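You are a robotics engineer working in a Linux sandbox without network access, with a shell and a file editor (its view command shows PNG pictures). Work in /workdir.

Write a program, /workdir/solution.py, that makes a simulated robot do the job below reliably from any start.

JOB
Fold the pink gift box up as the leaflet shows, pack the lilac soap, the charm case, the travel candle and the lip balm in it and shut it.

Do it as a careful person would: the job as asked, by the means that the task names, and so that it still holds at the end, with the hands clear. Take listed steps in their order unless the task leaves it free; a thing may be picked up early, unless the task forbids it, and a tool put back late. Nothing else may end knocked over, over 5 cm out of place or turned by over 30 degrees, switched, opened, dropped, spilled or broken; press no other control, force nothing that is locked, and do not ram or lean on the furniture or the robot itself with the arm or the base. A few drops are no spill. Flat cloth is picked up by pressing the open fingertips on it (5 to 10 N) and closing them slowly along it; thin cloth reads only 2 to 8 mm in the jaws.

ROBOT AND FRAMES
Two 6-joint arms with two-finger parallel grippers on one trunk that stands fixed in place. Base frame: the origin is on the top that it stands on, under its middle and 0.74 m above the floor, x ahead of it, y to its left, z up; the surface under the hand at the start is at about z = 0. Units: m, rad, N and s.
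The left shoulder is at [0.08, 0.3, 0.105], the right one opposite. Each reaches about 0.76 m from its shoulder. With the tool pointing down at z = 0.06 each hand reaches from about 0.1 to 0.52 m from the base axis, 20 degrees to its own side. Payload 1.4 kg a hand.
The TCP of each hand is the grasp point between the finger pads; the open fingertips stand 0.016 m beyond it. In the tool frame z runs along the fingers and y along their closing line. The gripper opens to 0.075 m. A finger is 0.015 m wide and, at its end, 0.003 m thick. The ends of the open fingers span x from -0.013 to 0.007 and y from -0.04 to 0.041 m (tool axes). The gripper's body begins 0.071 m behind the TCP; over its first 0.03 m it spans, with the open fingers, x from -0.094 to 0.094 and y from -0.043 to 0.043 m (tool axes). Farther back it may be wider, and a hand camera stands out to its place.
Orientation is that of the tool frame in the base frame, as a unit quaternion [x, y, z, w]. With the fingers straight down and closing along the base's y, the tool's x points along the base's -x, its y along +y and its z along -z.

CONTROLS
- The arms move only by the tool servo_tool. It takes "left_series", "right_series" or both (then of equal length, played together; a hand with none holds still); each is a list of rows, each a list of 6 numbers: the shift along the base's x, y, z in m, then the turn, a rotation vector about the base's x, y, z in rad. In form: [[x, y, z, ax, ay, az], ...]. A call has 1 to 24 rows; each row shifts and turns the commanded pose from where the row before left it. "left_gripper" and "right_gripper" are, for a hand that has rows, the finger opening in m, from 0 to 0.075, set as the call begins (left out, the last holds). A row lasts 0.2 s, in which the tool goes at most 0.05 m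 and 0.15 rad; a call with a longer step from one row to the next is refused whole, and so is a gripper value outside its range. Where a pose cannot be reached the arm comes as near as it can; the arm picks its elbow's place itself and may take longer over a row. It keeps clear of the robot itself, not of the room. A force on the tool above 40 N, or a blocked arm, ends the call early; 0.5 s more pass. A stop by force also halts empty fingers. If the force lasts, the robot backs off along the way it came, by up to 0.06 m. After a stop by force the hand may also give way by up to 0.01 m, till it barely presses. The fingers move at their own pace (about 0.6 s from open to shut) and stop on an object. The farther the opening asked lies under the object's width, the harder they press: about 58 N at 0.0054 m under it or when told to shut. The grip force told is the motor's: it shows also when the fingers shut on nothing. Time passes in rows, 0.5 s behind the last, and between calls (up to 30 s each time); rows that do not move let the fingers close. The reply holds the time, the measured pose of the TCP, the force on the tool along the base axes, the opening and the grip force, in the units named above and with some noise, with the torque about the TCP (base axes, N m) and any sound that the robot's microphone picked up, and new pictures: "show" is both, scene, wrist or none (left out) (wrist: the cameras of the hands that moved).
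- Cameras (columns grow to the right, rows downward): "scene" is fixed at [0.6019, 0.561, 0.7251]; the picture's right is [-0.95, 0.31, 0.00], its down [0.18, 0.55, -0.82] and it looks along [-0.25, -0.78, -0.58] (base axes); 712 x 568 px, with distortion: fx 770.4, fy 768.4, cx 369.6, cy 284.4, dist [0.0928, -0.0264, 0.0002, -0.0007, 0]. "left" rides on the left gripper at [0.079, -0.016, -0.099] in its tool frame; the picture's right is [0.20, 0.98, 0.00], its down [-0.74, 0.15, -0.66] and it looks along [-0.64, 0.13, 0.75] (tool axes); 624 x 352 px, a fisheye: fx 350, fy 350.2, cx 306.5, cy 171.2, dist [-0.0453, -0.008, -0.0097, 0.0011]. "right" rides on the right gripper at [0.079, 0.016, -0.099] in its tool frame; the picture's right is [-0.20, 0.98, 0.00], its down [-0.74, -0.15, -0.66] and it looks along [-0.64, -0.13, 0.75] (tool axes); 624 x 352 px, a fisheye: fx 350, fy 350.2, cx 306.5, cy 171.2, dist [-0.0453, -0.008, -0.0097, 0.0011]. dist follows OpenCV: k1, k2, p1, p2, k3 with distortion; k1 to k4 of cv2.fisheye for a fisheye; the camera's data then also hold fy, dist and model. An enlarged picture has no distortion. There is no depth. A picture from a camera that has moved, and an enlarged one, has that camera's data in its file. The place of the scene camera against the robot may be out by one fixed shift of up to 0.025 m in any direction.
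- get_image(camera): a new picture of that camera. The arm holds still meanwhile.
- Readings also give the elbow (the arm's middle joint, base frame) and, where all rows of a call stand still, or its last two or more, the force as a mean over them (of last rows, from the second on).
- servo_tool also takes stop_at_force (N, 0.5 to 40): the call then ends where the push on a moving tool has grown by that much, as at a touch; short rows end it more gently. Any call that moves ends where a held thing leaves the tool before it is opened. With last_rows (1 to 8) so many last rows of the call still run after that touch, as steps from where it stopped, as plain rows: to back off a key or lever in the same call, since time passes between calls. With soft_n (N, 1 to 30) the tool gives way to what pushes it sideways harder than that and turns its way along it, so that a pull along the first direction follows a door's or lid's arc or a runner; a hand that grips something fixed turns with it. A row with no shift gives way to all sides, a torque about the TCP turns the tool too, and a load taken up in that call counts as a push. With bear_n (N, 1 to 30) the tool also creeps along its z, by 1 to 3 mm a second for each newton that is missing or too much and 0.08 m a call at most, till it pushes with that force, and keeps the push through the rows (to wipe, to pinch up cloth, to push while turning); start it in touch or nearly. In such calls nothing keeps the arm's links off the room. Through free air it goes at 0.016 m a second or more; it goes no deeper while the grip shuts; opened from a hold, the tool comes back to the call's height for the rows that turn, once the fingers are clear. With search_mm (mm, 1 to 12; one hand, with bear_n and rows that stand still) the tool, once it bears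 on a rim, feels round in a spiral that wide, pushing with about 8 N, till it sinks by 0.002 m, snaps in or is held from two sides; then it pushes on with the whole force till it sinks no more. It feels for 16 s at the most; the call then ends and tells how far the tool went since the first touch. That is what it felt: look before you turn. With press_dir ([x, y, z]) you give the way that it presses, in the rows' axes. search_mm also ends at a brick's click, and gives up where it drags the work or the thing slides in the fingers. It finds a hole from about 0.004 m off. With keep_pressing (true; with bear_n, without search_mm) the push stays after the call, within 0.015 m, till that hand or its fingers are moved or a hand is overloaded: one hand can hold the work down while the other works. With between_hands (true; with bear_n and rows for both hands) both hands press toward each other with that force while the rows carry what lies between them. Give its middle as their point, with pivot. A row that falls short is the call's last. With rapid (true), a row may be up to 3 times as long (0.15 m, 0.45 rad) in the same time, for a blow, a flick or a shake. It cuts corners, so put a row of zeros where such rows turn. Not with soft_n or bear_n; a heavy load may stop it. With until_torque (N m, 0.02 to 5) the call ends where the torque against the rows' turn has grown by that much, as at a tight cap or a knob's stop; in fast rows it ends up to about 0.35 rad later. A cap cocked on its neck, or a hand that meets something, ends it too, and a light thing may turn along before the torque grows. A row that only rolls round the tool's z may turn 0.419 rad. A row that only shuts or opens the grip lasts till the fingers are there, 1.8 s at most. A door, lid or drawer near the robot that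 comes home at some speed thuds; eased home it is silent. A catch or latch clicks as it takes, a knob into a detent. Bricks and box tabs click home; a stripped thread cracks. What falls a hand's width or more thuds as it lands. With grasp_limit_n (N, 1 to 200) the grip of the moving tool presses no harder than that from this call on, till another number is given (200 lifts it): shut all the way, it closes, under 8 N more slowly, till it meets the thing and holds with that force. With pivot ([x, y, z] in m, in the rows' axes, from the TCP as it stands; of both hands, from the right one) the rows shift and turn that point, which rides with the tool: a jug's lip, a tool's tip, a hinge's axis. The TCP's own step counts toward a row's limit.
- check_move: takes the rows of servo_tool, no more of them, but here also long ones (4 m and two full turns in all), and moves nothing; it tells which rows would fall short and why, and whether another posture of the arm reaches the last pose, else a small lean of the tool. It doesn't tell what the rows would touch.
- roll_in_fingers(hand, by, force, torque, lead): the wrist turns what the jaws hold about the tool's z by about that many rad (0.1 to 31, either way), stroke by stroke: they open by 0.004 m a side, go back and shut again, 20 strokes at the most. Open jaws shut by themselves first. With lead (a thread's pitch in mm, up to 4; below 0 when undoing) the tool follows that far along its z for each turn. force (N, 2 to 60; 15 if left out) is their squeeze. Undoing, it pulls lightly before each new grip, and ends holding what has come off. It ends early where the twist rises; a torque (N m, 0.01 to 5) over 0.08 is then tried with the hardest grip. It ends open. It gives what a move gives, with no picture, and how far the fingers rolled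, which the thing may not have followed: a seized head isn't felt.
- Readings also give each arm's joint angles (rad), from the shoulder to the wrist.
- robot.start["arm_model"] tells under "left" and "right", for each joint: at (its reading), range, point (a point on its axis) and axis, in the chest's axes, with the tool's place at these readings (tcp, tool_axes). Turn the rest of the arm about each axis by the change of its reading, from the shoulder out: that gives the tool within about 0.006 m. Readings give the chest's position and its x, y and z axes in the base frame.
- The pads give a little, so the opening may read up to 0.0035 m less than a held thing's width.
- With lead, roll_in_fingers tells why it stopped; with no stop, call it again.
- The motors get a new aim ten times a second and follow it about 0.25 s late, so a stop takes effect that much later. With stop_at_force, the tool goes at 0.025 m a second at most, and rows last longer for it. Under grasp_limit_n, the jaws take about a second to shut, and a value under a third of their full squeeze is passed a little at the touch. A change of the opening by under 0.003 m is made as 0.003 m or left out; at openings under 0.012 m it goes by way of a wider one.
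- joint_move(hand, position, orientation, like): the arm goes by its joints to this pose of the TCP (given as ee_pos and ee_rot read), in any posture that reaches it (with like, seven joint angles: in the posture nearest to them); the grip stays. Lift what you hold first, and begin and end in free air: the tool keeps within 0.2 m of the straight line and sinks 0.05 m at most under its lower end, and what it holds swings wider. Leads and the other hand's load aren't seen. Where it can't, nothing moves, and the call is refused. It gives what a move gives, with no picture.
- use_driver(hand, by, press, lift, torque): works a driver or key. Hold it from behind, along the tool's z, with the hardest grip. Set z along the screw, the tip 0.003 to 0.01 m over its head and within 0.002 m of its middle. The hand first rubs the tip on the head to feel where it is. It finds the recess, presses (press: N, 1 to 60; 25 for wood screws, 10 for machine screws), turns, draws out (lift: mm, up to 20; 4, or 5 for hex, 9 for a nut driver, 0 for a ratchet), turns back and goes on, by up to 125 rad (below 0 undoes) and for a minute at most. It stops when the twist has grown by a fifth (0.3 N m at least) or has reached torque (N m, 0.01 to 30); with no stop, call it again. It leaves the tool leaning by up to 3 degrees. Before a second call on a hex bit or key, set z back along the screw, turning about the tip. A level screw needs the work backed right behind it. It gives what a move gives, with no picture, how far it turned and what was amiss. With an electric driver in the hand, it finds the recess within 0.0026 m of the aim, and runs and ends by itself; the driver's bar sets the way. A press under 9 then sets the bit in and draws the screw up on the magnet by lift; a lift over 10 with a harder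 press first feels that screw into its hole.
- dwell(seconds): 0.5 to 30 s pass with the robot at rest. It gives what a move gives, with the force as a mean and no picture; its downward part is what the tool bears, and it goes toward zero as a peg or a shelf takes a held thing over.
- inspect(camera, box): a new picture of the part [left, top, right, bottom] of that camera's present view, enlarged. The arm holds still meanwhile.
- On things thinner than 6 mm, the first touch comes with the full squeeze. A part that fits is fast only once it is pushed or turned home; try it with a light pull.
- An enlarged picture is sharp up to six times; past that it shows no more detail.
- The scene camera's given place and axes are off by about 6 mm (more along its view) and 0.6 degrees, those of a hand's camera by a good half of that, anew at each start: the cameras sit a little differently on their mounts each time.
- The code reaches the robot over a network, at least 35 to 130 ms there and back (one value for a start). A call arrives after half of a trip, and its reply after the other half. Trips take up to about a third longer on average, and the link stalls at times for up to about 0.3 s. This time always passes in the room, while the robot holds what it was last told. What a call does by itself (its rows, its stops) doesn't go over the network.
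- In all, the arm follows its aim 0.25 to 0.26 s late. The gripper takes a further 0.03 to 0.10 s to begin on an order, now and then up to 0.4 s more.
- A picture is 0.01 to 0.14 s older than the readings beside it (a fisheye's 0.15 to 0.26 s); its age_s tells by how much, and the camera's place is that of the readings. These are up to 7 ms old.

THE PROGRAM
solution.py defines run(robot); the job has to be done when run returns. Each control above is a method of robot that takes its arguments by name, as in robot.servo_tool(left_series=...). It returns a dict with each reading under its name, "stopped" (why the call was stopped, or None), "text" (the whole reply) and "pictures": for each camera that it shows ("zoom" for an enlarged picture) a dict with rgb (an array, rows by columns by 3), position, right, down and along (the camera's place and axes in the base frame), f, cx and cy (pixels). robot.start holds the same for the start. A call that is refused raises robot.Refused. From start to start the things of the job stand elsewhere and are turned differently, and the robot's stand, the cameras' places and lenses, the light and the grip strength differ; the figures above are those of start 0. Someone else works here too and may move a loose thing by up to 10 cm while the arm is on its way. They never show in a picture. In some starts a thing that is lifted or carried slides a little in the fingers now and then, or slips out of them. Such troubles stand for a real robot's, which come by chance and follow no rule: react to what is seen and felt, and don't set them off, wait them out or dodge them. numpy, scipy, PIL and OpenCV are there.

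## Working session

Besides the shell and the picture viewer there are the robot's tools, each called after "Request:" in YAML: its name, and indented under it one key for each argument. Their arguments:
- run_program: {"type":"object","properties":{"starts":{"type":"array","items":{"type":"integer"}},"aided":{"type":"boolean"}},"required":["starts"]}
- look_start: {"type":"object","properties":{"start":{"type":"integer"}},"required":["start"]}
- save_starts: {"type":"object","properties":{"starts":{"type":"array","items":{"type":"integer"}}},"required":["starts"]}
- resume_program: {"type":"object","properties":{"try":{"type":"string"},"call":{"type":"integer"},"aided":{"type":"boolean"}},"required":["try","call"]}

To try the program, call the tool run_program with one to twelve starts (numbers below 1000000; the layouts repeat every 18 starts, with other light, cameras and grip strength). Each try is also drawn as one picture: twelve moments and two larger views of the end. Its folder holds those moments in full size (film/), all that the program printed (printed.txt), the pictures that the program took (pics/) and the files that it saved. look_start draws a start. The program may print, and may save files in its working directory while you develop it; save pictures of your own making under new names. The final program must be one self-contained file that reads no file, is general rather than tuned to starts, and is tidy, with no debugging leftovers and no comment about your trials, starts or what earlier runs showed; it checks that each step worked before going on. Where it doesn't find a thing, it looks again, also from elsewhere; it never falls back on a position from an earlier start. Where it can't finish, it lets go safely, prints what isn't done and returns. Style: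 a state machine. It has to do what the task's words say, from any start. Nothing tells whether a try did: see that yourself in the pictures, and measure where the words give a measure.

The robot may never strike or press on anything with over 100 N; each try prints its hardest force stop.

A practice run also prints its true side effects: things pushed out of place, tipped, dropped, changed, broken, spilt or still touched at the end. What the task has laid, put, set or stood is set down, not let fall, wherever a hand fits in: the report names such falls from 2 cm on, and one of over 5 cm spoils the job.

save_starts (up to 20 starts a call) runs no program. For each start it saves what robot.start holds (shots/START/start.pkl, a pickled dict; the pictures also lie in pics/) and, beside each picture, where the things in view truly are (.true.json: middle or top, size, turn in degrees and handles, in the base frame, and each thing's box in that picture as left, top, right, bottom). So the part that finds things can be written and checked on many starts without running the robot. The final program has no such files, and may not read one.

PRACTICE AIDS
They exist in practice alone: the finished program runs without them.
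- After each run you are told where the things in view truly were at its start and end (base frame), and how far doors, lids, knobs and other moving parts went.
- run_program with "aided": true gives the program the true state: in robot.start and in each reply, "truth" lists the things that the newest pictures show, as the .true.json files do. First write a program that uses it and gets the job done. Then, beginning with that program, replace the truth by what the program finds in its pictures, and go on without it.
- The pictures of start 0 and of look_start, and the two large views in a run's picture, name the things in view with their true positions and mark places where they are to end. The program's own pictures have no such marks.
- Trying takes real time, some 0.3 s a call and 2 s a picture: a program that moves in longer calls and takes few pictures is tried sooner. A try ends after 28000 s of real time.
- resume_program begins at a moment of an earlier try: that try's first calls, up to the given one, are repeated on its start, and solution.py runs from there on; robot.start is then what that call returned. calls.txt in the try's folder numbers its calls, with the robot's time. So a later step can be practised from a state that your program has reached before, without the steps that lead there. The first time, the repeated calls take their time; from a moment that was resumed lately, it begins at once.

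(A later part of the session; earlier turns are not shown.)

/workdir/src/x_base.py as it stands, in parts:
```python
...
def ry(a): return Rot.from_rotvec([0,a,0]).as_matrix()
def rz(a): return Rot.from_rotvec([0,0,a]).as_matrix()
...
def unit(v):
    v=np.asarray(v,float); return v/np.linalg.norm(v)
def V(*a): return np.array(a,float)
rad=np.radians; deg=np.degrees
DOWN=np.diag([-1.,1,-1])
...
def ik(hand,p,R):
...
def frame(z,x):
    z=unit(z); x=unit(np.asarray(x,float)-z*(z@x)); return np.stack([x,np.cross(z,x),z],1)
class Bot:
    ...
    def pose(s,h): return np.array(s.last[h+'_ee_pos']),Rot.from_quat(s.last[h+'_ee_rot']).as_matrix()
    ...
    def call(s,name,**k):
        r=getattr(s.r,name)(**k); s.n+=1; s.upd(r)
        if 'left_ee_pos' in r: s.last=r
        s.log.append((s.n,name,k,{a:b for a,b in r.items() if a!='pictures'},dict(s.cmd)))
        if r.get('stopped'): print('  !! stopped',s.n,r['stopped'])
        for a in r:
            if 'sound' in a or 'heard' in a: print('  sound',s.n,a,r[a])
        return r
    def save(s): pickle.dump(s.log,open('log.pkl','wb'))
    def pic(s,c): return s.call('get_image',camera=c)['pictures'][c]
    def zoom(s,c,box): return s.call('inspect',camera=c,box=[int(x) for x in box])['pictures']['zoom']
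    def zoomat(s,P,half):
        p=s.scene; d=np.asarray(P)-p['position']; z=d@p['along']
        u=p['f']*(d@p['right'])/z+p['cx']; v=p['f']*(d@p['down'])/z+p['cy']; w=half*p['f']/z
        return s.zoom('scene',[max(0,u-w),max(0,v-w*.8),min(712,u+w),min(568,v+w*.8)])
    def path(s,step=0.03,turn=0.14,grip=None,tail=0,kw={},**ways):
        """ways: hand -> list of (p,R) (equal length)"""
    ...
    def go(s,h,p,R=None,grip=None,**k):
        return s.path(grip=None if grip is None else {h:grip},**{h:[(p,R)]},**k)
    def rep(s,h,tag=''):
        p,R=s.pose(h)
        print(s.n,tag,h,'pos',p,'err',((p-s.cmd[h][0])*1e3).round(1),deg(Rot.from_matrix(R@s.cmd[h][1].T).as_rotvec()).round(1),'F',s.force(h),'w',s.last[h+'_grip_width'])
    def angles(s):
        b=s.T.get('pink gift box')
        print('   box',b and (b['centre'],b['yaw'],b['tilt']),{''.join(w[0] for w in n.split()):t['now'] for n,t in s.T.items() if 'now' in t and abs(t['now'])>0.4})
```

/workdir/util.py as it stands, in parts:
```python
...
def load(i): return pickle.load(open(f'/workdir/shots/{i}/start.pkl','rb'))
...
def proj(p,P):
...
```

Request:
run_program:
  starts: [15]
  aided: true

```text
start 15: the program ran to its end; ended at 76 s after 81 calls; force stops 0; side effects: none; picture: runs/004_start15/film.png
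truly, at the start (base frame, m): pink gift box middle [0.198, 0.074, 0.002], turned 91.0 degrees; lilac soap middle [0.235, -0.197, 0.013], turned -100.0 degrees; pink gift box inside top [0.197, 0.074, 0.003], turned 91.0 degrees; charm case middle [0.198, -0.108, 0.015], turned -169.0 degrees; travel candle middle [0.369, 0.265, 0.014], turned 104.0 degrees; lip balm middle [0.21, 0.448, 0.012], turned -155.0 degrees; pink gift box right front ear middle [0.286, 0.189, 0.002], turned to -0.0 degrees (shut 90.0, open 0.0); pink gift box inner wall middle [0.336, 0.078, 0.002], turned to 0.0 degrees (shut 90.0, open 0.0); pink gift box right side middle [0.196, 0.187, 0.002], turned to 0.0 degrees (shut 90.0, open 0.0); pink gift box wall top middle [0.311, 0.077, 0.002], turned to -0.0 degrees (shut 90.0, open 0.0); pink gift box front wall middle [0.287, 0.076, 0.002], turned to -0.0 degrees (shut 90.0, open 0.0); pink gift box left front ear middle [0.291, -0.036, 0.002], turned to -0.0 degrees (shut 90.0, open 0.0); pink gift box right back ear middle [0.108, 0.185, 0.002], turned to 0.0 degrees (shut 90.0, open 0.0); pink gift box left side middle [0.201, -0.039, 0.002], turned to 0.0 degrees (shut 90.0, open 0.0); pink gift box back wall middle [0.11, 0.072, 0.002], turned to -0.0 degrees (shut 90.0, open 0.0); pink gift box left back ear middle [0.113, -0.041, 0.002], turned to 0.0 degrees (shut 90.0, open 0.0)
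truly, at the end (base frame, m): pink gift box middle [0.198, 0.074, 0.002], turned 91.0 degrees; lilac soap middle [0.235, -0.197, 0.013], turned -100.0 degrees; pink gift box inside top [0.197, 0.074, 0.003], turned 91.0 degrees; charm case middle [0.198, -0.108, 0.015], turned -169.0 degrees; travel candle middle [0.369, 0.265, 0.014], turned 104.0 degrees; pink gift box inner wall middle [0.336, 0.078, 0.002], turned to 0.0 degrees (shut 90.0, open 0.0); pink gift box wall top middle [0.311, 0.077, 0.002], turned to -0.0 degrees (shut 90.0, open 0.0); pink gift box front wall middle [0.287, 0.076, 0.002], turned to -0.0 degrees (shut 90.0, open 0.0); pink gift box right front ear middle [0.286, 0.189, 0.002], turned to -0.0 degrees (shut 90.0, open 0.0); pink gift box left front ear middle [0.291, -0.036, 0.002], turned to -0.0 degrees (shut 90.0, open 0.0); pink gift box right side middle [0.196, 0.187, 0.002], turned to 0.0 degrees (shut 90.0, open 0.0); pink gift box left side middle [0.201, -0.039, 0.002], turned to 0.0 degrees (shut 90.0, open 0.0); pink gift box back wall middle [0.11, 0.072, 0.002], turned to -0.0 degrees (shut 90.0, open 0.0); pink gift box right back ear middle [0.108, 0.185, 0.002], turned to 0.0 degrees (shut 90.0, open 0.0); pink gift box left back ear middle [0.113, -0.041, 0.002], turned to 0.0 degrees (shut 90.0, open 0.0); pink gift box lid middle [0.027, 0.07, 0.002], turned to -0.0 degrees (shut 90.0, open 0.0)
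truly, parts that move: pink gift box right front ear turns from 90 (shut) to 0 (open) degrees: -0 at the start, -0 to -0 on the way, -0 at the end; pink gift box inner wall turns from 90 (shut) to 0 (open) degrees: 0 at the start, 0 to 0 on the way, 0 at the end; pink gift box right side turns from 90 (shut) to 0 (open) degrees: 0 at the start, 0 to 0 on the way, 0 at the end; pink gift box wall top turns from 90 (shut) to 0 (open) degrees: -0 at the start, -0 to -0 on the way, -0 at the end; pink gift box front wall turns from 90 (shut) to 0 (open) degrees: -0 at the start, -0 to -0 on the way, -0 at the end; pink gift box left front ear turns from 90 (shut) to 0 (open) degrees: -0 at the start, -0 to -0 on the way, -0 at the end; pink gift box right back ear turns from 90 (shut) to 0 (open) degrees: 0 at the start, 0 to 0 on the way, 0 at the end; pink gift box left side turns from 90 (shut) to 0 (open) degrees: 0 at the start, 0 to 0 on the way, 0 at the end
.929 ] [-0.56    0.419   1.388   1.351  -0.0048  0.929 ]
57 yaw-60 left pos [0.3565 0.138  0.1077] err [-1.5 -0.1 -2.3] [ 0.2  1.  -0.2] F [-0.4  0.   0.3] w 0.075
[-0.5584  0.42    1.3853  1.3521 -0.0065  0.4917] [-0.559   0.419   1.388   1.351  -0.0048  0.492 ]
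59 yaw-30 left pos [0.3417 0.121  0.1087] err [-0.2 -1.  -1.3] [-0.1  0.5 -0.3] F [ 2.3 -0.3  0.6] w 0.075
[-0.559   0.4176  1.384   1.3466 -0.0062 -0.0306] [-0.56    0.419   1.384   1.346  -0.0048 -0.031 ]
61 yaw0 left pos [0.3359 0.0999 0.1085] err [-0.1 -0.1 -1.5] [-0.1  0.5 -0.7] F [ 1.7 -1.4  0.4] w 0.075
[-0.5576  0.4163  1.3868  1.3443 -0.0059 -0.5455] [-0.559   0.419   1.384   1.347  -0.0068 -0.546 ]
63 yaw30 left pos [0.3415 0.0769 0.1085] err [-0.4 -1.1 -1.5] [-0.   0.6 -0.5] F [0.  1.1 0.4] w 0.075
[-0.5595  0.4201  1.3815  1.3482 -0.0059 -1.0751] [-0.559   0.419   1.384   1.346  -0.0048 -1.075 ]
65 yaw60 left pos [0.3576 0.0608 0.1081] err [-0.4 -1.1 -1.9] [-0.1  0.5 -0.3] F [ 1.8 -0.4 -0.3] w 0.075
[-0.5589  0.4169  1.3872  1.3431 -0.0061 -1.6017] [-0.559   0.417   1.388   1.342  -0.0048 -1.6   ]
67 yaw60 left pos [0.3572 0.0611 0.1077] err [-0.8 -0.8 -2.3] [-0.   0.5 -0.3] F [ 0.7 -0.4  0.5] w 0.0
[-0.5592  0.4165  1.3891  1.3433 -0.0052 -1.602 ] [-0.559   0.415   1.391   1.34   -0.0048 -1.602 ]
69 yaw30 left pos [0.3412 0.0784 0.1077] err [-0.7  0.4 -2.3] [0.1 0.6 0.4] F [-1.5  0.8 -0.8] w 0.0
[-0.5563  0.4148  1.3922  1.3443 -0.0046 -1.0865] [-0.557   0.415   1.391   1.346  -0.0048 -1.087 ]
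71 yaw0 left pos [0.3357 0.0993 0.1083] err [-0.3 -0.7 -1.7] [0.  0.5 0.5] F [ 1.  -1.2  0.3] w 0.0
[-0.5579  0.416   1.388   1.3444 -0.0043 -0.5659] [-0.557   0.415   1.389   1.344  -0.0038 -0.565 ]
73 yaw-30 left pos [0.3408 0.122  0.1085] err [-1.1  0.  -1.5] [0.1 0.6 0.3] F [-1.5  0.1 -2.1] w 0.0
[-0.5581  0.4152  1.3887  1.3473 -0.0029 -0.0405] [-0.559   0.415   1.389   1.347  -0.0018 -0.04  ]
75 yaw-60 left pos [0.3576 0.1377 0.1088] err [-0.4 -0.4 -1.2] [0.2 0.3 0.3] F [-0.6  0.2 -0.1] w 0.0
[-0.5595  0.4154  1.3864  1.3458 -0.0002  0.4832] [-0.559   0.415   1.388   1.346  -0.0018  0.482 ]
77 yaw-100 left pos [0.3873 0.1428 0.1103] err [-0.3 -0.5  0.3] [0.  0.3 0.5] F [-0.4 -0.8 -0.3] w 0.0
[-0.5587  0.4161  1.3784  1.3521 -0.0026  1.1778] [-0.559   0.415   1.379   1.351  -0.0018  1.178 ]
79 yaw-140 left pos [0.4135 0.1275 0.11  ] err [-0.2 -0.8  0. ] [0.1 0.1 0.4] F [ 1.2 -0.2 -0.1] w 0.0
[-0.5607  0.4146  1.3816  1.3482 -0.0004  1.876 ] [-0.56    0.415   1.379   1.349  -0.0018  1.876 ]
```

```bash
cd /workdir; head -53 runs/004_start15/printed.txt | cut -c1-120; python3 -c "
import cv2,numpy as np,glob
f=sorted(glob.glob('runs/004_start15/pics/*zoom.png'));print(f)
z=[cv2.resize((255*(cv2.imread(x)/255.)**0.55).astype(np.uint8),(475,381)) for x in f]
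z.append(z[0]*0)
cv2.imwrite('tmp/a.png',np.vstack([np.hstack(z[k:k+4]) for k in range(0,16,4)]))
"
```

```text
(array([-0.008 ,  0.4429,  1.3346,  1.38  , -0.0082, -0.012 ]), np.float64(0.15601520127917778)) [-0.009   0.442   1.335
1  right pos [ 0.2496 -0.5007  0.1452] err [-0.4 -0.7 -4.8] [0.1 0.6 0.1] F [ 0.2 -0.2 -0.6] w 0.075
2 zero left pos [0.3974 0.2951 0.1124] err [ 0.  -0.3  0. ] [-0.  -0.  -0.1] F [-0.6  0.6  0.2] w 0.075
3 zero left pos [0.3974 0.2951 0.1124] err [ 0.  -0.3  0. ] [-0.  -0.  -0.1] F [ 1.1  0.  -1.1] w 0.075
4 zero left pos [0.3974 0.2951 0.1124] err [ 0.  -0.3  0. ] [-0.  -0.  -0.1] F [-0.4 -0.3 -0.3] w 0.075
5 +z left pos [0.3972 0.295  0.1125] err [-0.2 -0.4 -0.9] [-0.   0.1 -0.1] F [-0.7  0.   0.4] w 0.075
6 +z left pos [0.3965 0.2949 0.1129] err [-0.9 -0.5 -1.5] [-0.   0.1 -0.1] F [-0.2 -0.3 -0.6] w 0.075
7 +z left pos [0.3964 0.2954 0.1139] err [-1.   0.  -1.5] [-0.1  0.2  0. ] F [-2.9 -0.2 -1.4] w 0.075
8 +z left pos [0.3963 0.2955 0.1148] err [-1.1  0.1 -1.6] [-0.1  0.2  0. ] F [-1.6  0.1 -0.8] w 0.075
9 +z left pos [0.3965 0.2953 0.1163] err [-0.9 -0.1 -1.1] [-0.1  0.2  0. ] F [-1.2 -0.5 -0.9] w 0.075
10 +z left pos [0.3966 0.2953 0.1163] err [-0.8 -0.1 -2.1] [-0.   0.1 -0. ] F [-0.4  0.3 -1.5] w 0.075
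11 +z left pos [0.3963 0.2948 0.1169] err [-1.1 -0.6 -2.5] [-0.1  0.2 -0.1] F [-2.3 -0.3 -0.9] w 0.075
12 +z left pos [0.396  0.2952 0.118 ] err [-1.4 -0.2 -2.4] [-0.1  0.2  0. ] F [-1.2 -0.9 -0.3] w 0.075
13 -z left pos [0.396  0.2952 0.1181] err [-1.4 -0.2 -1.3] [-0.1  0.2  0. ] F [-0.8  0.1  0. ] w 0.075
14 -z left pos [0.3965 0.2956 0.1178] err [-0.9  0.2 -0.6] [-0.   0.1 -0. ] F [-0.2  0.7  0.9] w 0.075
15 -z left pos [0.3964 0.2954 0.118 ] err [-1.   0.   0.6] [-0.   0.1 -0. ] F [ 0.3  0.8 -0.9] w 0.075
16 -z left pos [0.3968 0.295  0.1179] err [-0.6 -0.4  1.5] [0. 0. 0.] F [1.8 0.4 1.5] w 0.075
17 -z left pos [0.3964 0.2952 0.1165] err [-1.  -0.2  1.1] [-0.   0.2 -0. ] F [0.7 0.4 0.1] w 0.075
18 -z left pos [0.3975 0.2946 0.1162] err [ 0.1 -0.8  1.8] [-0.  -0.  -0.1] F [ 1.6 -0.3  0.8] w 0.075
19 -z left pos [0.3975 0.295  0.1154] err [ 0.1 -0.4  2. ] [-0.  -0.1 -0.1] F [1.  0.2 1.5] w 0.075
20 -z left pos [0.3978 0.2948 0.1146] err [ 0.4 -0.6  2.2] [-0.  -0.1 -0.1] F [1.2 0.5 1. ] w 0.075
21 +y left pos [0.3974 0.2956 0.1137] err [ 0.  -0.8  1.3] [0. 0. 0.] F [-0.3  0.3 -0.1] w 0.075
22 +y left pos [0.3973 0.2958 0.1137] err [-0.1 -1.6  1.3] [0. 0. 0.] F [-0.6 -0.2  0.7] w 0.075
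23 +y left pos [0.3975 0.2964 0.1137] err [ 0.1 -2.   1.3] [0.  0.  0.1] F [1.  0.2 0.9] w 0.075
24 +y left pos [0.3974 0.2975 0.1137] err [ 0.  -1.9  1.3] [0.  0.  0.1] F [ 0.4 -0.3 -0.4] w 0.075
25 +y left pos [0.3974 0.2985 0.1139] err [ 0.  -1.9  1.5] [0.  0.  0.1] F [-1.3  0.   0.1] w 0.075
26 +y left pos [0.3976 0.2994 0.1139] err [ 0.2 -2.   1.5] [0.  0.  0.1] F [-0.4  0.6 -0.1] w 0.075
27 +y left pos [0.3976 0.2998 0.1139] err [ 0.2 -2.6  1.5] [0.  0.  0.1] F [-0.3 -0.2  0.1] w 0.075
28 +y left pos [0.3974 0.3012 0.1137] err [ 0.  -2.2  1.3] [0.  0.  0.1] F [ 0.2 -0.8 -0.4] w 0.075
29 -y left pos [0.3974 0.3011 0.1137] err [ 0.  -1.3  1.3] [0.  0.  0.1] F [-0.1 -0.1  0.4] w 0.075
30 -y left pos [0.3974 0.301  0.1137] err [ 0.  -0.4  1.3] [0.  0.  0.1] F [ 1.1 -0.1  1. ] w 0.075
31 -y left pos [0.398  0.3005 0.1134] err [0.6 0.1 1. ] [ 0.  -0.1  0.1] F [ 0.9 -0.4  0.7] w 0.075
32 -y left pos [0.3978 0.3    0.1131] err [0.4 0.6 0.7] [ 0.  -0.1  0.1] F [0.9 0.9 0.2] w 0.075
33 -y left pos [0.3976 0.2994 0.1135] err [0.2 1.  1.1] [0. 0. 0.] F [0.  0.2 0.3] w 0.075
34 -y left pos [0.3976 0.2991 0.1135] err [0.2 1.7 1.1] [-0.  -0.  -0.1] F [0.4 0.4 0. ] w 0.075
35 -y left pos [0.3974 0.2983 0.1133] err [0.  1.9 0.9] [-0.  -0.  -0.1] F [-0.1  0.2  0.1] w 0.075
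36 -y left pos [0.3977 0.2969 0.1134] err [0.3 1.5 1. ] [-0.  -0.  -0.2] F [0.6 0.1 0. ] w 0.075
37 +x left pos [0.3973 0.2965 0.1132] err [-1.1  1.1  0.8] [-0.  -0.  -0.2] F [0.2 0.1 0.4] w 0.075
38 +x left pos [0.3972 0.2966 0.1131] err [-2.2  1.2  0.7] [-0.  -0.  -0.2] F [-1.8  0.  -0.1] w 0.075
39 +x left pos [0.3985 0.2968 0.113 ] err [-1.9  1.4  0.6] [-0.  -0.  -0.2] F [-3.  -0.3 -1.1] w 0.075
40 +x left pos [0.3988 0.2969 0.113 ] err [-2.6  1.5  0.6] [-0.  -0.1 -0.2] F [-2.8  0.8 -0.7] w 0.075
41 +x left pos [0.4004 0.2966 0.1132] err [-2.   1.2  0.8] [-0.  -0.2 -0.2] F [-2.3 -0.6 -2.1] w 0.075
42 +x left pos [0.4013 0.2965 0.113 ] err [-2.1  1.1  0.6] [-0.  -0.3 -0.2] F [-2.  -0.1 -0.6] w 0.075
43 -x left pos [0.4014 0.2965 0.113 ] err [-1.   1.1  0.6] [-0.  -0.3 -0.2] F [-2.1  0.1 -1.1] w 0.075
44 -x left pos [0.4015 0.2964 0.1131] err [0.1 1.  0.7] [-0.  -0.3 -0.2] F [0.1 0.3 0. ] w 0.075
45 -x left pos [0.4015 0.2966 0.1132] err [1.1 1.2 0.8] [-0.  -0.5 -0.2] F [-0.6  0.3  0. ] w 0.075
46 -x left pos [0.4015 0.2964 0.1132] err [2.1 1.  0.8] [-0.  -0.5 -0.2] F [-0.6  0.3  0.3] w 0.075
47 -x left pos [0.4003 0.2966 0.1119] err [ 1.9  1.2 -0.5] [-0.  -0.  -0.2] F [1.3 0.  0.4] w 0.075
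48 -x left pos [0.3989 0.2962 0.1108] err [ 1.5  0.8 -1.6] [-0.   0.2 -0.2] F [1.8 0.2 0.5] w 0.075
49 -x left pos [0.3976 0.2964 0.1097] err [ 1.2  1.  -2.7] [-0.   0.6 -0.2] F [ 1.5 -0.5  0.8] w 0.075
50 -x left pos [0.3957 0.2961 0.1092] err [ 0.3  0.7 -3.2] [-0.   0.7 -0.2] F [4.  0.3 1.5] w 0.075
True 16
51 yaw-140 left pos [0.4131 0.128  0.1068] err [-0.6 -0.3 -3.2] [0.  0.6 0.6] F [ 1.7 -1.7  0. ] w 0.075
['runs/004_start15/pics/060_zoom.png', 'runs/004_start15/pics/062_zoom.png', 'runs/004_start15/pics/064_zoom.png', 'runs/004_start15/pics/067_zoom.png', 'runs/004_start15/pics/069_zoom.png', 'runs/004_start15/pics/071_zoom.png', 'runs/004_start15/pics/074_zoom.png', 'runs/004_start15/pics/076_zoom.png', 'runs/004_start15/pics/078_zoom.png', 'runs/004_start15/pics/081_zoom.png', 'runs/004_start15/pics/083_zoom.png', 'runs/004_start15/pics/085_zoom.png', 'runs/004_start15/pics/088_zoom.png', 'runs/004_start15/pics/090_zoom.png', 'runs/004_start15/pics/092_zoom.png']
```

View /workdir/tmp/a.png

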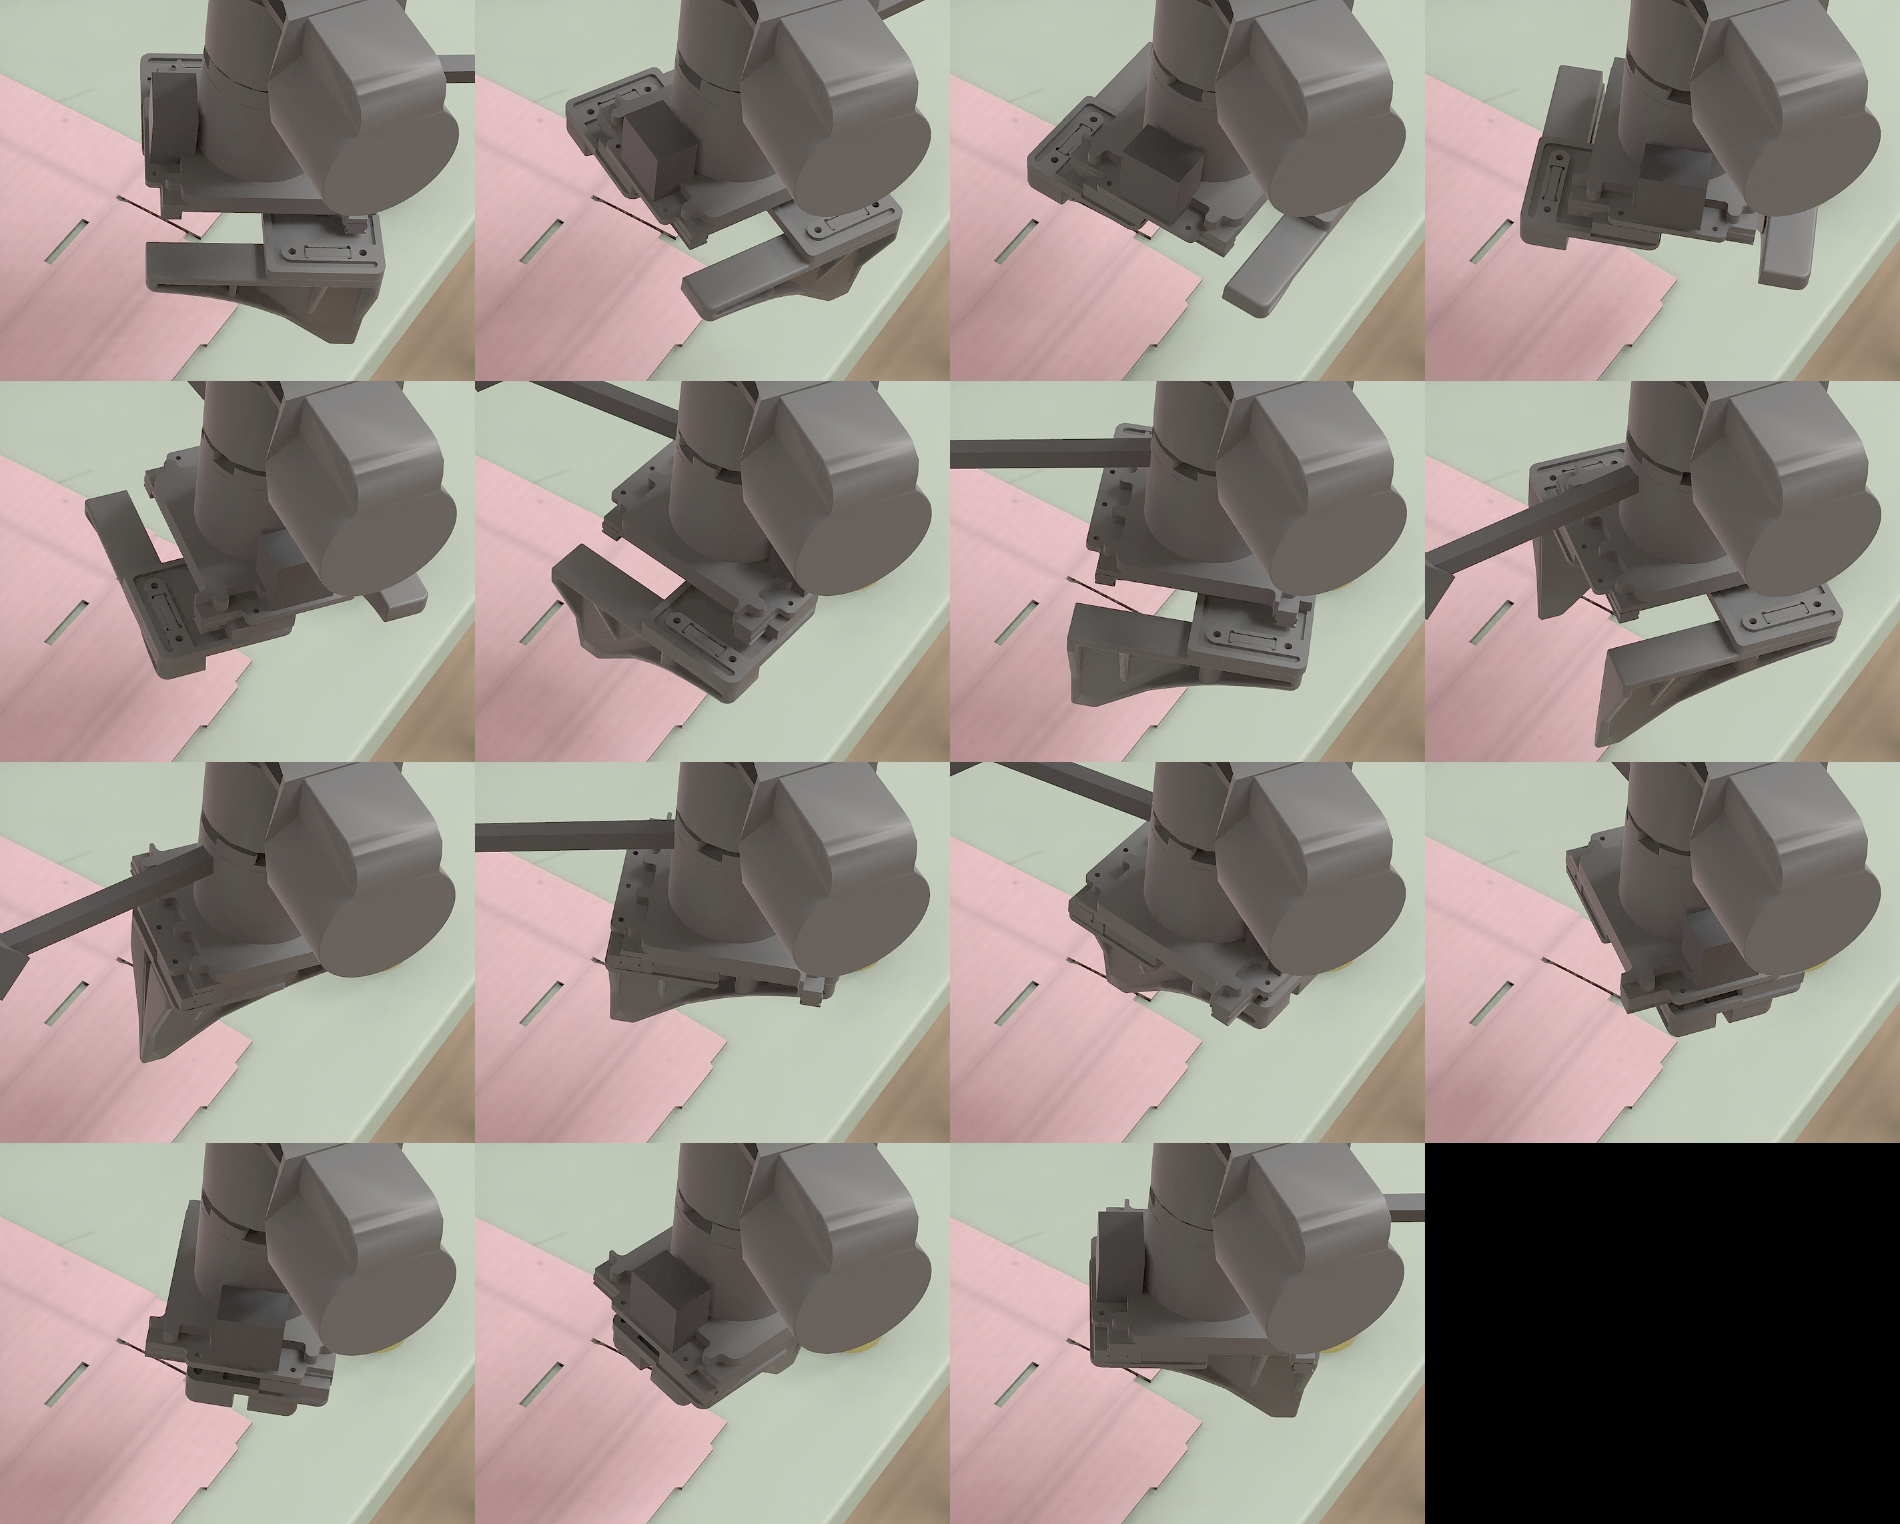

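```bash
cd /workdir; cat > exp/e2.py <<'EOF'
def run(robot):
    b=Bot(robot); b.scene=robot.start['pictures']['scene']; h='right'
    b.go('left',[0.25,0.5,0.15],DOWN)
    c=V(0.42,-0.05,0.25); view=unit(c-b.scene['position']); z=unit(np.cross(view,[0,0,1])); up=np.cross(z,view)
    b.go(h,[0.35,-0.2,0.2],ry(-0.5)@DOWN)
    for g,x in ((0.075,-up),(0.075,view),(0,view),(0,-up)):
        R=frame(z,x); print(ik(h,c+0.03*z,R))
        b.go(h,c+0.03*z,R,grip=g,tail=3); b.rep(h)
        p=b.zoomat(c-0.02*R[:,0]-0.02*z,0.11)
        pickle.dump((p,b.pose(h)),open(f'g{b.n}.pkl','wb'))
    b.pic('right')
    b.go(h,[0.3,-0.1,0.15],rz(0.8)@DOWN)
    b.go(h,[0.22,0.03,0.04],rz(1.0)@DOWN); b.rep(h)
    for i in range(16):
        b.go(h,b.cmd[h][0]-V(0,0,0.002),tail=2); b.rep(h)
    b.zoomat(V(0.22,0.03,0.02),0.1); b.pic('right')
    for i in range(5):
        b.go(h,b.cmd[h][0]+V(0.0,-0.008,0),tail=2); b.rep(h); b.angles()
    for i in range(5):
        b.go(h,b.cmd[h][0]+V(0.008,0.008,0),tail=2); b.rep(h); b.angles()
    b.pic('scene'); b.angles()
    b.save()
EOF
./mk src/x_base.py exp/e2.py
```

```text
(no output)
```

Request:
run_program:
  starts: [15]
  aided: true

```text
start 15: the program ran to its end; ended at 55 s after 42 calls; force stops 0; side effects: pamper box is still touched; picture: runs/005_start15/film.png
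truly, at the start (base frame, m): pink gift box middle [0.198, 0.074, 0.002], turned 91.0 degrees; lilac soap middle [0.235, -0.197, 0.013], turned -100.0 degrees; pink gift box inside top [0.197, 0.074, 0.003], turned 91.0 degrees; charm case middle [0.198, -0.108, 0.015], turned -169.0 degrees; travel candle middle [0.369, 0.265, 0.014], turned 104.0 degrees; lip balm middle [0.21, 0.448, 0.012], turned -155.0 degrees; pink gift box right front ear middle [0.286, 0.189, 0.002], turned to -0.0 degrees (shut 90.0, open 0.0); pink gift box inner wall middle [0.336, 0.078, 0.002], turned to 0.0 degrees (shut 90.0, open 0.0); pink gift box right side middle [0.196, 0.187, 0.002], turned to 0.0 degrees (shut 90.0, open 0.0); pink gift box wall top middle [0.311, 0.077, 0.002], turned to -0.0 degrees (shut 90.0, open 0.0); pink gift box front wall middle [0.287, 0.076, 0.002], turned to -0.0 degrees (shut 90.0, open 0.0); pink gift box left front ear middle [0.291, -0.036, 0.002], turned to -0.0 degrees (shut 90.0, open 0.0); pink gift box right back ear middle [0.108, 0.185, 0.002], turned to 0.0 degrees (shut 90.0, open 0.0); pink gift box left side middle [0.201, -0.039, 0.002], turned to 0.0 degrees (shut 90.0, open 0.0); pink gift box back wall middle [0.11, 0.072, 0.002], turned to -0.0 degrees (shut 90.0, open 0.0); pink gift box left back ear middle [0.113, -0.041, 0.002], turned to 0.0 degrees (shut 90.0, open 0.0)
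truly, at the end (base frame, m): pink gift box middle [0.211, 0.067, 0.002], turned 92.0 degrees; lilac soap middle [0.235, -0.197, 0.013], turned -100.0 degrees; pink gift box inside top [0.21, 0.067, 0.003], turned 92.0 degrees; charm case middle [0.198, -0.108, 0.015], turned -169.0 degrees; travel candle middle [0.369, 0.265, 0.014], turned 104.0 degrees; lip balm middle [0.21, 0.448, 0.012], turned -155.0 degrees; pink gift box left side middle [0.214, -0.046, 0.002], turned to 0.1 degrees (shut 90.0, open 0.0); pink gift box front wall middle [0.3, 0.07, 0.002], turned to 0.0 degrees (shut 90.0, open 0.0); pink gift box left front ear middle [0.305, -0.043, 0.002], turned to 0.0 degrees (shut 90.0, open 0.0); pink gift box wall top middle [0.324, 0.07, 0.002], turned to -0.0 degrees (shut 90.0, open 0.0); pink gift box inner wall middle [0.349, 0.071, 0.002], turned to -0.0 degrees (shut 90.0, open 0.0); pink gift box back wall middle [0.123, 0.065, 0.002], turned to 0.0 degrees (shut 90.0, open 0.0); pink gift box left back ear middle [0.127, -0.048, 0.002], turned to 0.0 degrees (shut 90.0, open 0.0); pink gift box right side middle [0.208, 0.18, 0.002], turned to 0.0 degrees (shut 90.0, open 0.0); pink gift box right front ear middle [0.299, 0.183, 0.002], turned to 0.0 degrees (shut 90.0, open 0.0); pink gift box right back ear middle [0.121, 0.178, 0.002], turned to 0.1 degrees (shut 90.0, open 0.0)
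truly, parts that move: pink gift box right front ear turns from 90 (shut) to 0 (open) degrees: -0 at the start, -0 to -0 on the way, 0 at the end; pink gift box inner wall turns from 90 (shut) to 0 (open) degrees: 0 at the start, 0 to 0 on the way, -0 at the end; pink gift box right side turns from 90 (shut) to 0 (open) degrees: 0 at the start, 0 to 0 on the way, 0 at the end; pink gift box wall top turns from 90 (shut) to 0 (open) degrees: -0 at the start, -0 to -0 on the way, -0 at the end; pink gift box front wall turns from 90 (shut) to 0 (open) degrees: -0 at the start, -0 to -0 on the way, 0 at the end; pink gift box left front ear turns from 90 (shut) to 0 (open) degrees: -0 at the start, -0 to -0 on the way, 0 at the end; pink gift box right back ear turns from 90 (shut) to 0 (open) degrees: 0 at the start, 0 to 0.1 on the way, 0.1 at the end; pink gift box left side turns from 90 (shut) to 0 (open) degrees: 0 at the start, 0 to 0.1 on the way, 0.1 at the end
 0.0303 0.034 ] err [0.1 0.3 6. ] [ 0.6 -0.1 -0.1] F [0.5 0.  0.9] w 0.0
20  right pos [0.2203 0.0307 0.0325] err [0.3 0.7 6.5] [ 0.6 -0.2 -0.1] F [1.  0.1 0.5] w 0.0
21  right pos [0.2201 0.0307 0.0311] err [0.1 0.7 7.1] [ 0.6 -0.2 -0.1] F [0.6 0.3 0.6] w 0.0
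22  right pos [0.2202 0.0308 0.0294] err [0.2 0.8 7.4] [ 0.8 -0.2 -0.1] F [ 0.2 -0.2  0.9] w 0.0
23  right pos [0.2203 0.0305 0.0272] err [0.3 0.5 7.2] [ 0.8 -0.2 -0.1] F [-0.4  0.2  0.2] w 0.0
24  right pos [0.2206 0.0307 0.0245] err [0.6 0.7 6.5] [ 0.8 -0.2 -0.1] F [0.4 0.4 1.5] w 0.0
25  right pos [0.2207 0.0304 0.0229] err [0.7 0.4 6.9] [ 0.8 -0.2 -0.1] F [1.6 1.2 2.3] w 0.0
26  right pos [0.2208 0.0304 0.0228] err [0.8 0.4 8.8] [ 0.8 -0.2 -0.1] F [0.7 1.5 4.5] w 0.0
27  right pos [0.2207 0.0304 0.0227] err [ 0.7  0.4 10.7] [ 0.8 -0.2 -0.1] F [1.5 1.6 5.8] w 0.0
28  right pos [0.2206 0.0305 0.0226] err [ 0.6  0.5 12.6] [ 0.8 -0.2 -0.1] F [1.4 1.9 6.2] w 0.0
29  right pos [0.2206 0.0305 0.0225] err [ 0.6  0.5 14.5] [ 0.8 -0.2 -0.1] F [0.1 2.3 7.4] w 0.0
32  right pos [0.2212 0.0291 0.0225] err [ 1.2  7.1 14.5] [ 2.  -0.7 -0.2] F [-0.4  3.   7.9] w 0.0
   box ([0.198, 0.074, 0.002], 91.0, 0) {}
33  right pos [0.2213 0.0285 0.0228] err [ 1.3 14.5 14.8] [ 3.4 -1.3 -0.2] F [0.5 3.7 7.9] w 0.0
   box ([0.198, 0.074, 0.002], 91.0, 0) {}
34  right pos [0.2214 0.027  0.023 ] err [ 1.4 21.  15. ] [ 4.8 -1.2 -0.3] F [-0.3  4.9  7.8] w 0.0
   box ([0.198, 0.074, 0.002], 91.0, 0) {}
35  right pos [0.2221 0.0228 0.0229] err [ 2.1 24.8 14.9] [ 5.8 -1.1 -0.2] F [0.9 5.3 7. ] w 0.0
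   box ([0.199, 0.071, 0.002], 91.0, 0) {}
36  right pos [0.2226 0.0175 0.0229] err [ 2.6 27.5 14.9] [ 6.5 -1.1 -0.2] F [0.8 4.8 6.6] w 0.0
   box ([0.2, 0.068, 0.002], 91.0, 0) {}
37  right pos [0.2238 0.0169 0.0225] err [-4.2 18.9 14.5] [ 5.1 -0.3 -0.2] F [-2.6  1.2  6.2] w 0.0
   box ([0.2, 0.067, 0.002], 91.0, 0) {}
38  right pos [0.2256 0.0179 0.0221] err [-10.4  11.9  14.1] [ 3.5  0.8 -0.3] F [-2.5  0.6  5.3] w 0.0
   box ([0.201, 0.066, 0.002], 91.0, 0) {}
39  right pos [0.229  0.0181 0.0219] err [-15.    4.1  13.9] [ 1.8  2.2 -0. ] F [-4.1 -1.5  5. ] w 0.0
   box ([0.203, 0.065, 0.002], 91.0, 0) {}
40  right pos [0.2349 0.019  0.0221] err [-17.1  -3.   14.1] [ 0.2  2.8 -0. ] F [-2.6 -1.4  4.2] w 0.0
   box ([0.207, 0.065, 0.002], 91.0, 0) {}
41  right pos [0.2414 0.022  0.0221] err [-18.6  -8.   14.1] [-0.8  3.2 -0. ] F [-4.  -2.2  4.2] w 0.0
   box ([0.211, 0.067, 0.002], 92.0, 0) {}
   box ([0.211, 0.067, 0.002], 92.0, 0) {}
```

```bash
cd /workdir; head -14 runs/005_start15/printed.txt | cut -c1-120; python3 -c "
from util import *
import glob
ims=[]
for k,f in enumerate(sorted(glob.glob('runs/005_start15/g*.pkl'),key=lambda s:int(s.split('/g')[1][:-4]))):
    p,(t,R)=pickle.load(open(f,'rb'))
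    a=0 if k in(0,3) else 1
    A,Z=np.meshgrid(np.arange(-0.12,0.1,0.0004) if a==0 else np.arange(-0.11,0.11,0.0004),np.arange(-0.13,0.04,0.0004))
    P=t+A[...,None]*R[:,a]+Z[...,None]*R[:,2]
    uv=proj(p,P).astype(np.float32)
    im=cv2.remap(np.ascontiguousarray(p['rgb'][:,:,::-1]),uv[...,0],uv[...,1],1)[:425,:550]
    im=(255*(im/255.)**0.5).astype(np.uint8)
    im[::25,::2]=(0,0,255); im[::2,::25]=(0,0,255); im[325]=(255,0,0); im[:,300 if a==0 else 275]=(255,0,0)
    ims.append(im)
cv2.imwrite('tmp/a.png',np.vstack([np.hstack(ims[:2]),np.hstack(ims[2:])]))
f=sorted(glob.glob('runs/005_start15/pics/*.png'));print(f)
z=[cv2.imread(x) for x in f]
cv2.imwrite('tmp/b.png',np.hstack([np.vstack([z[-4],z[-2]]),cv2.resize(z[-3],(878,704))]))
"
```

```text
(array([ 0.7399, -0.0866,  2.269 , -0.6116, -0.1728, -0.9254]), np.float64(0.7850191158769912))
3  right pos [ 0.4434 -0.0346  0.2564] err [-1.9 -0.7  6.4] [ 0.3 -0.1 -0.3] F [-0.3  1.6  1.9] w 0.075
(array([ 0.5373, -0.1167,  2.259 , -0.5715,  0.0297,  0.6454]), np.float64(0.7949751876725921))
5  right pos [ 0.4451 -0.0333  0.2523] err [-0.2  0.6  2.3] [-0.5 -0.3 -0.2] F [0.5 0.3 0.2] w 0.075
(array([ 0.5373, -0.1167,  2.259 , -0.5715,  0.0297,  0.6454]), np.float64(0.7949751876725921))
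7  right pos [ 0.4451 -0.0333  0.2523] err [-0.2  0.6  2.3] [-0.2 -0.  -0.2] F [0.3 0.5 0.7] w 0.0
(array([ 0.7399, -0.0866,  2.269 , -0.6116, -0.1728, -0.9254]), np.float64(0.7850191158769912))
9  right pos [ 0.4456 -0.035   0.2561] err [ 0.3 -1.1  6.1] [0.2 0.1 0.3] F [ 1.  -0.6  1.2] w 0.0
13  right pos [0.2182 0.0253 0.0422] err [-1.8 -4.7  2.2] [-0.2  0.1 -0.1] F [ 0.  -0.6 -0.8] w 0.0
14  right pos [0.2186 0.0264 0.041 ] err [-1.4 -3.6  3. ] [-0.1  0.1  0. ] F [-0.9 -1.5  0.9] w 0.0
15  right pos [0.2188 0.0271 0.0395] err [-1.2 -2.9  3.5] [-0.1  0.2  0. ] F [ 0.  -0.4 -0.1] w 0.0
16  right pos [0.2196 0.0284 0.0386] err [-0.4 -1.6  4.6] [ 0.1  0.1 -0.1] F [-0.3 -0.3  0.4] w 0.0
17  right pos [0.22   0.0295 0.038 ] err [ 0.  -0.5  6. ] [ 0.4 -0.  -0.1] F [ 0.6 -0.1  0.4] w 0.0
18  right pos [0.2207 0.0307 0.0361] err [0.7 0.7 6.1] [ 0.6 -0.2 -0.1] F [-0.3  0.   0.9] w 0.0
['runs/005_start15/pics/000_left.png', 'runs/005_start15/pics/000_right.png', 'runs/005_start15/pics/000_scene.png', 'runs/005_start15/pics/005_zoom.png', 'runs/005_start15/pics/007_zoom.png', 'runs/005_start15/pics/010_zoom.png', 'runs/005_start15/pics/012_zoom.png', 'runs/005_start15/pics/013_right.png', 'runs/005_start15/pics/036_zoom.png', 'runs/005_start15/pics/037_right.png', 'runs/005_start15/pics/050_scene.png']
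```

View /workdir/tmp/a.png

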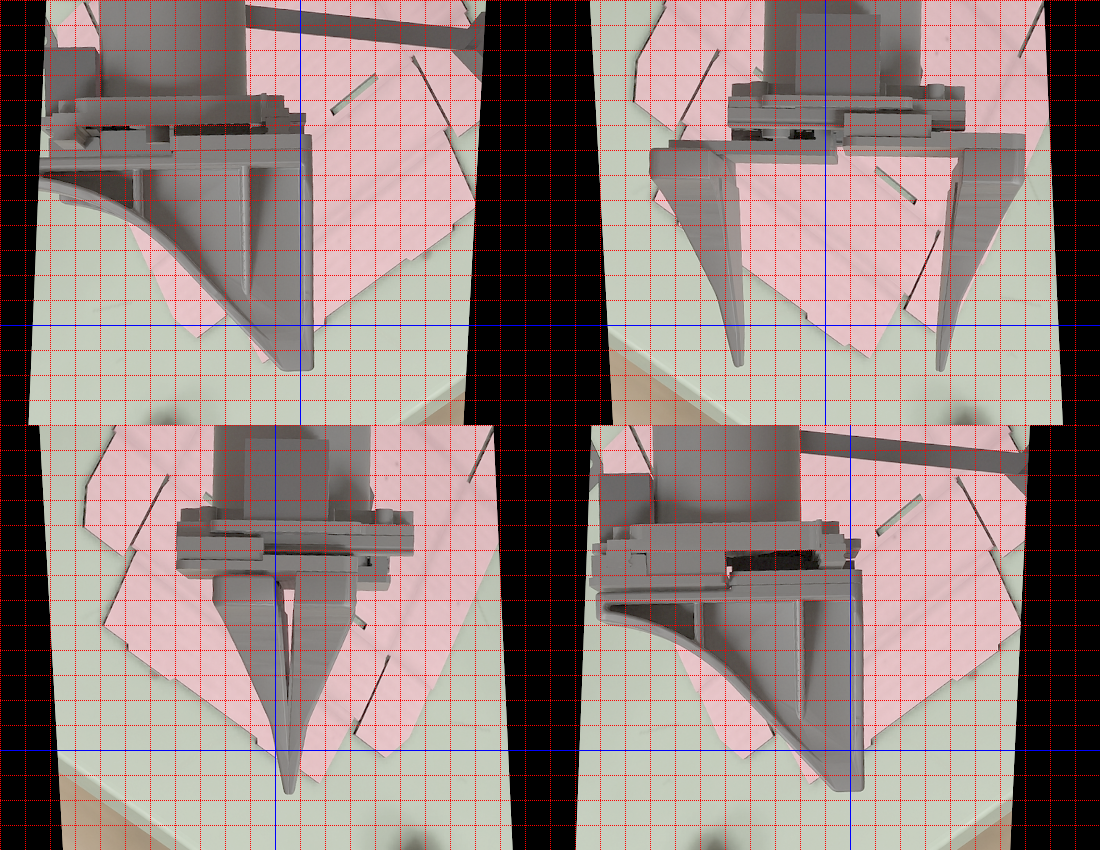

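View /workdir/tmp/b.png

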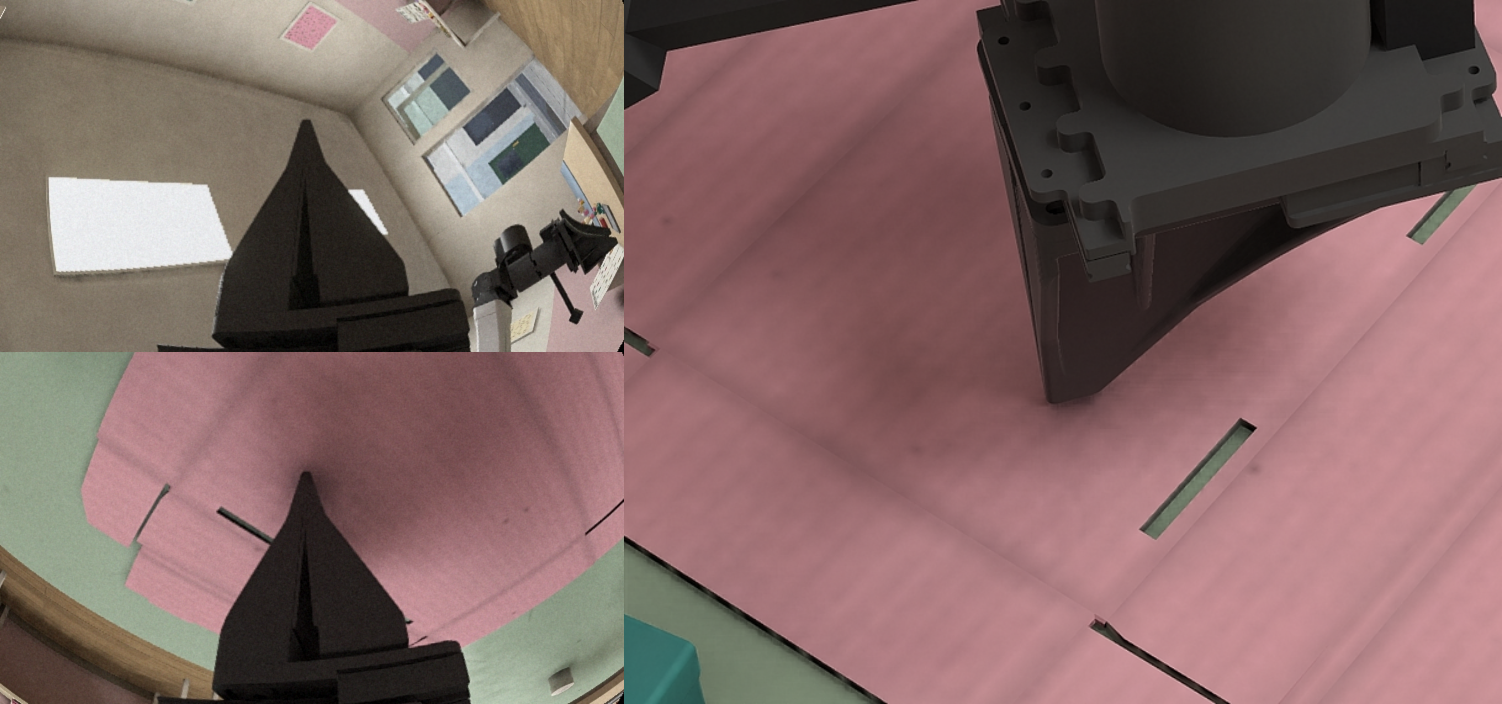

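```bash
cd /workdir
cat > exp/e3.py <<'EOF'
def run(robot):
    b=Bot(robot); b.scene=robot.start['pictures']['scene']
    c=V(0.198,0.074,0)
    RL=rz(rad(0))@DOWN; RR=rz(rad(60))@ry(rad(-20))@DOWN
    b.path(left=[(c+V(0,0.155,0.08),RL)],right=[(c+V(0,-0.04,0.08),RR)],grip={'left':0,'right':0})
    b.path(left=[(c+V(0,0.155,0.03),RL)],right=[(c+V(0,-0.04,0.03),RR)]); b.rep('left'); b.rep('right')
    b.go('right',c+V(0,-0.04,-0.005),step=0.01); b.rep('right')
    h='left'
    for i in range(12):
        z=b.pose(h)[0][2]; b.go(h,b.cmd[h][0]-V(0,0,0.002),tail=2); b.rep(h)
        if i>1 and z-b.pose(h)[0][2]<0.0005: break
    b.pic('scene')
    for i in range(7):
        b.go(h,b.cmd[h][0]+V(0,-0.005,0),tail=2); b.rep(h); b.angles()
    b.pic('left')
    p0=b.cmd[h][0].copy(); L=0.043
    for a in range(5,61,5):
        b.go(h,p0+V(0,-L*(1-np.cos(rad(a))),L*np.sin(rad(min(a,35)))),tail=2); b.rep(h,a); b.angles()
        if a==30: b.pic('left')
    p1=b.cmd[h][0].copy()
    for d in (0,0.015,0.03,0.045):
        b.go(h,p1+V(0,-d,0),step=0.005,tail=2); b.rep(h,d); b.angles(); b.pic('left')
        b.go(h,p1+V(0,0.06,0),step=0.01,tail=2); b.angles()
        b.call('dwell',seconds=5); b.angles()
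    b.call('dwell',seconds=30); b.angles()
    b.zoomat(c+V(0,0.05,0.02),0.15)
    b.save(); print('.'*1500)
EOF
./mk src/x_base.py exp/e3.py
```

```text
(no output)
```

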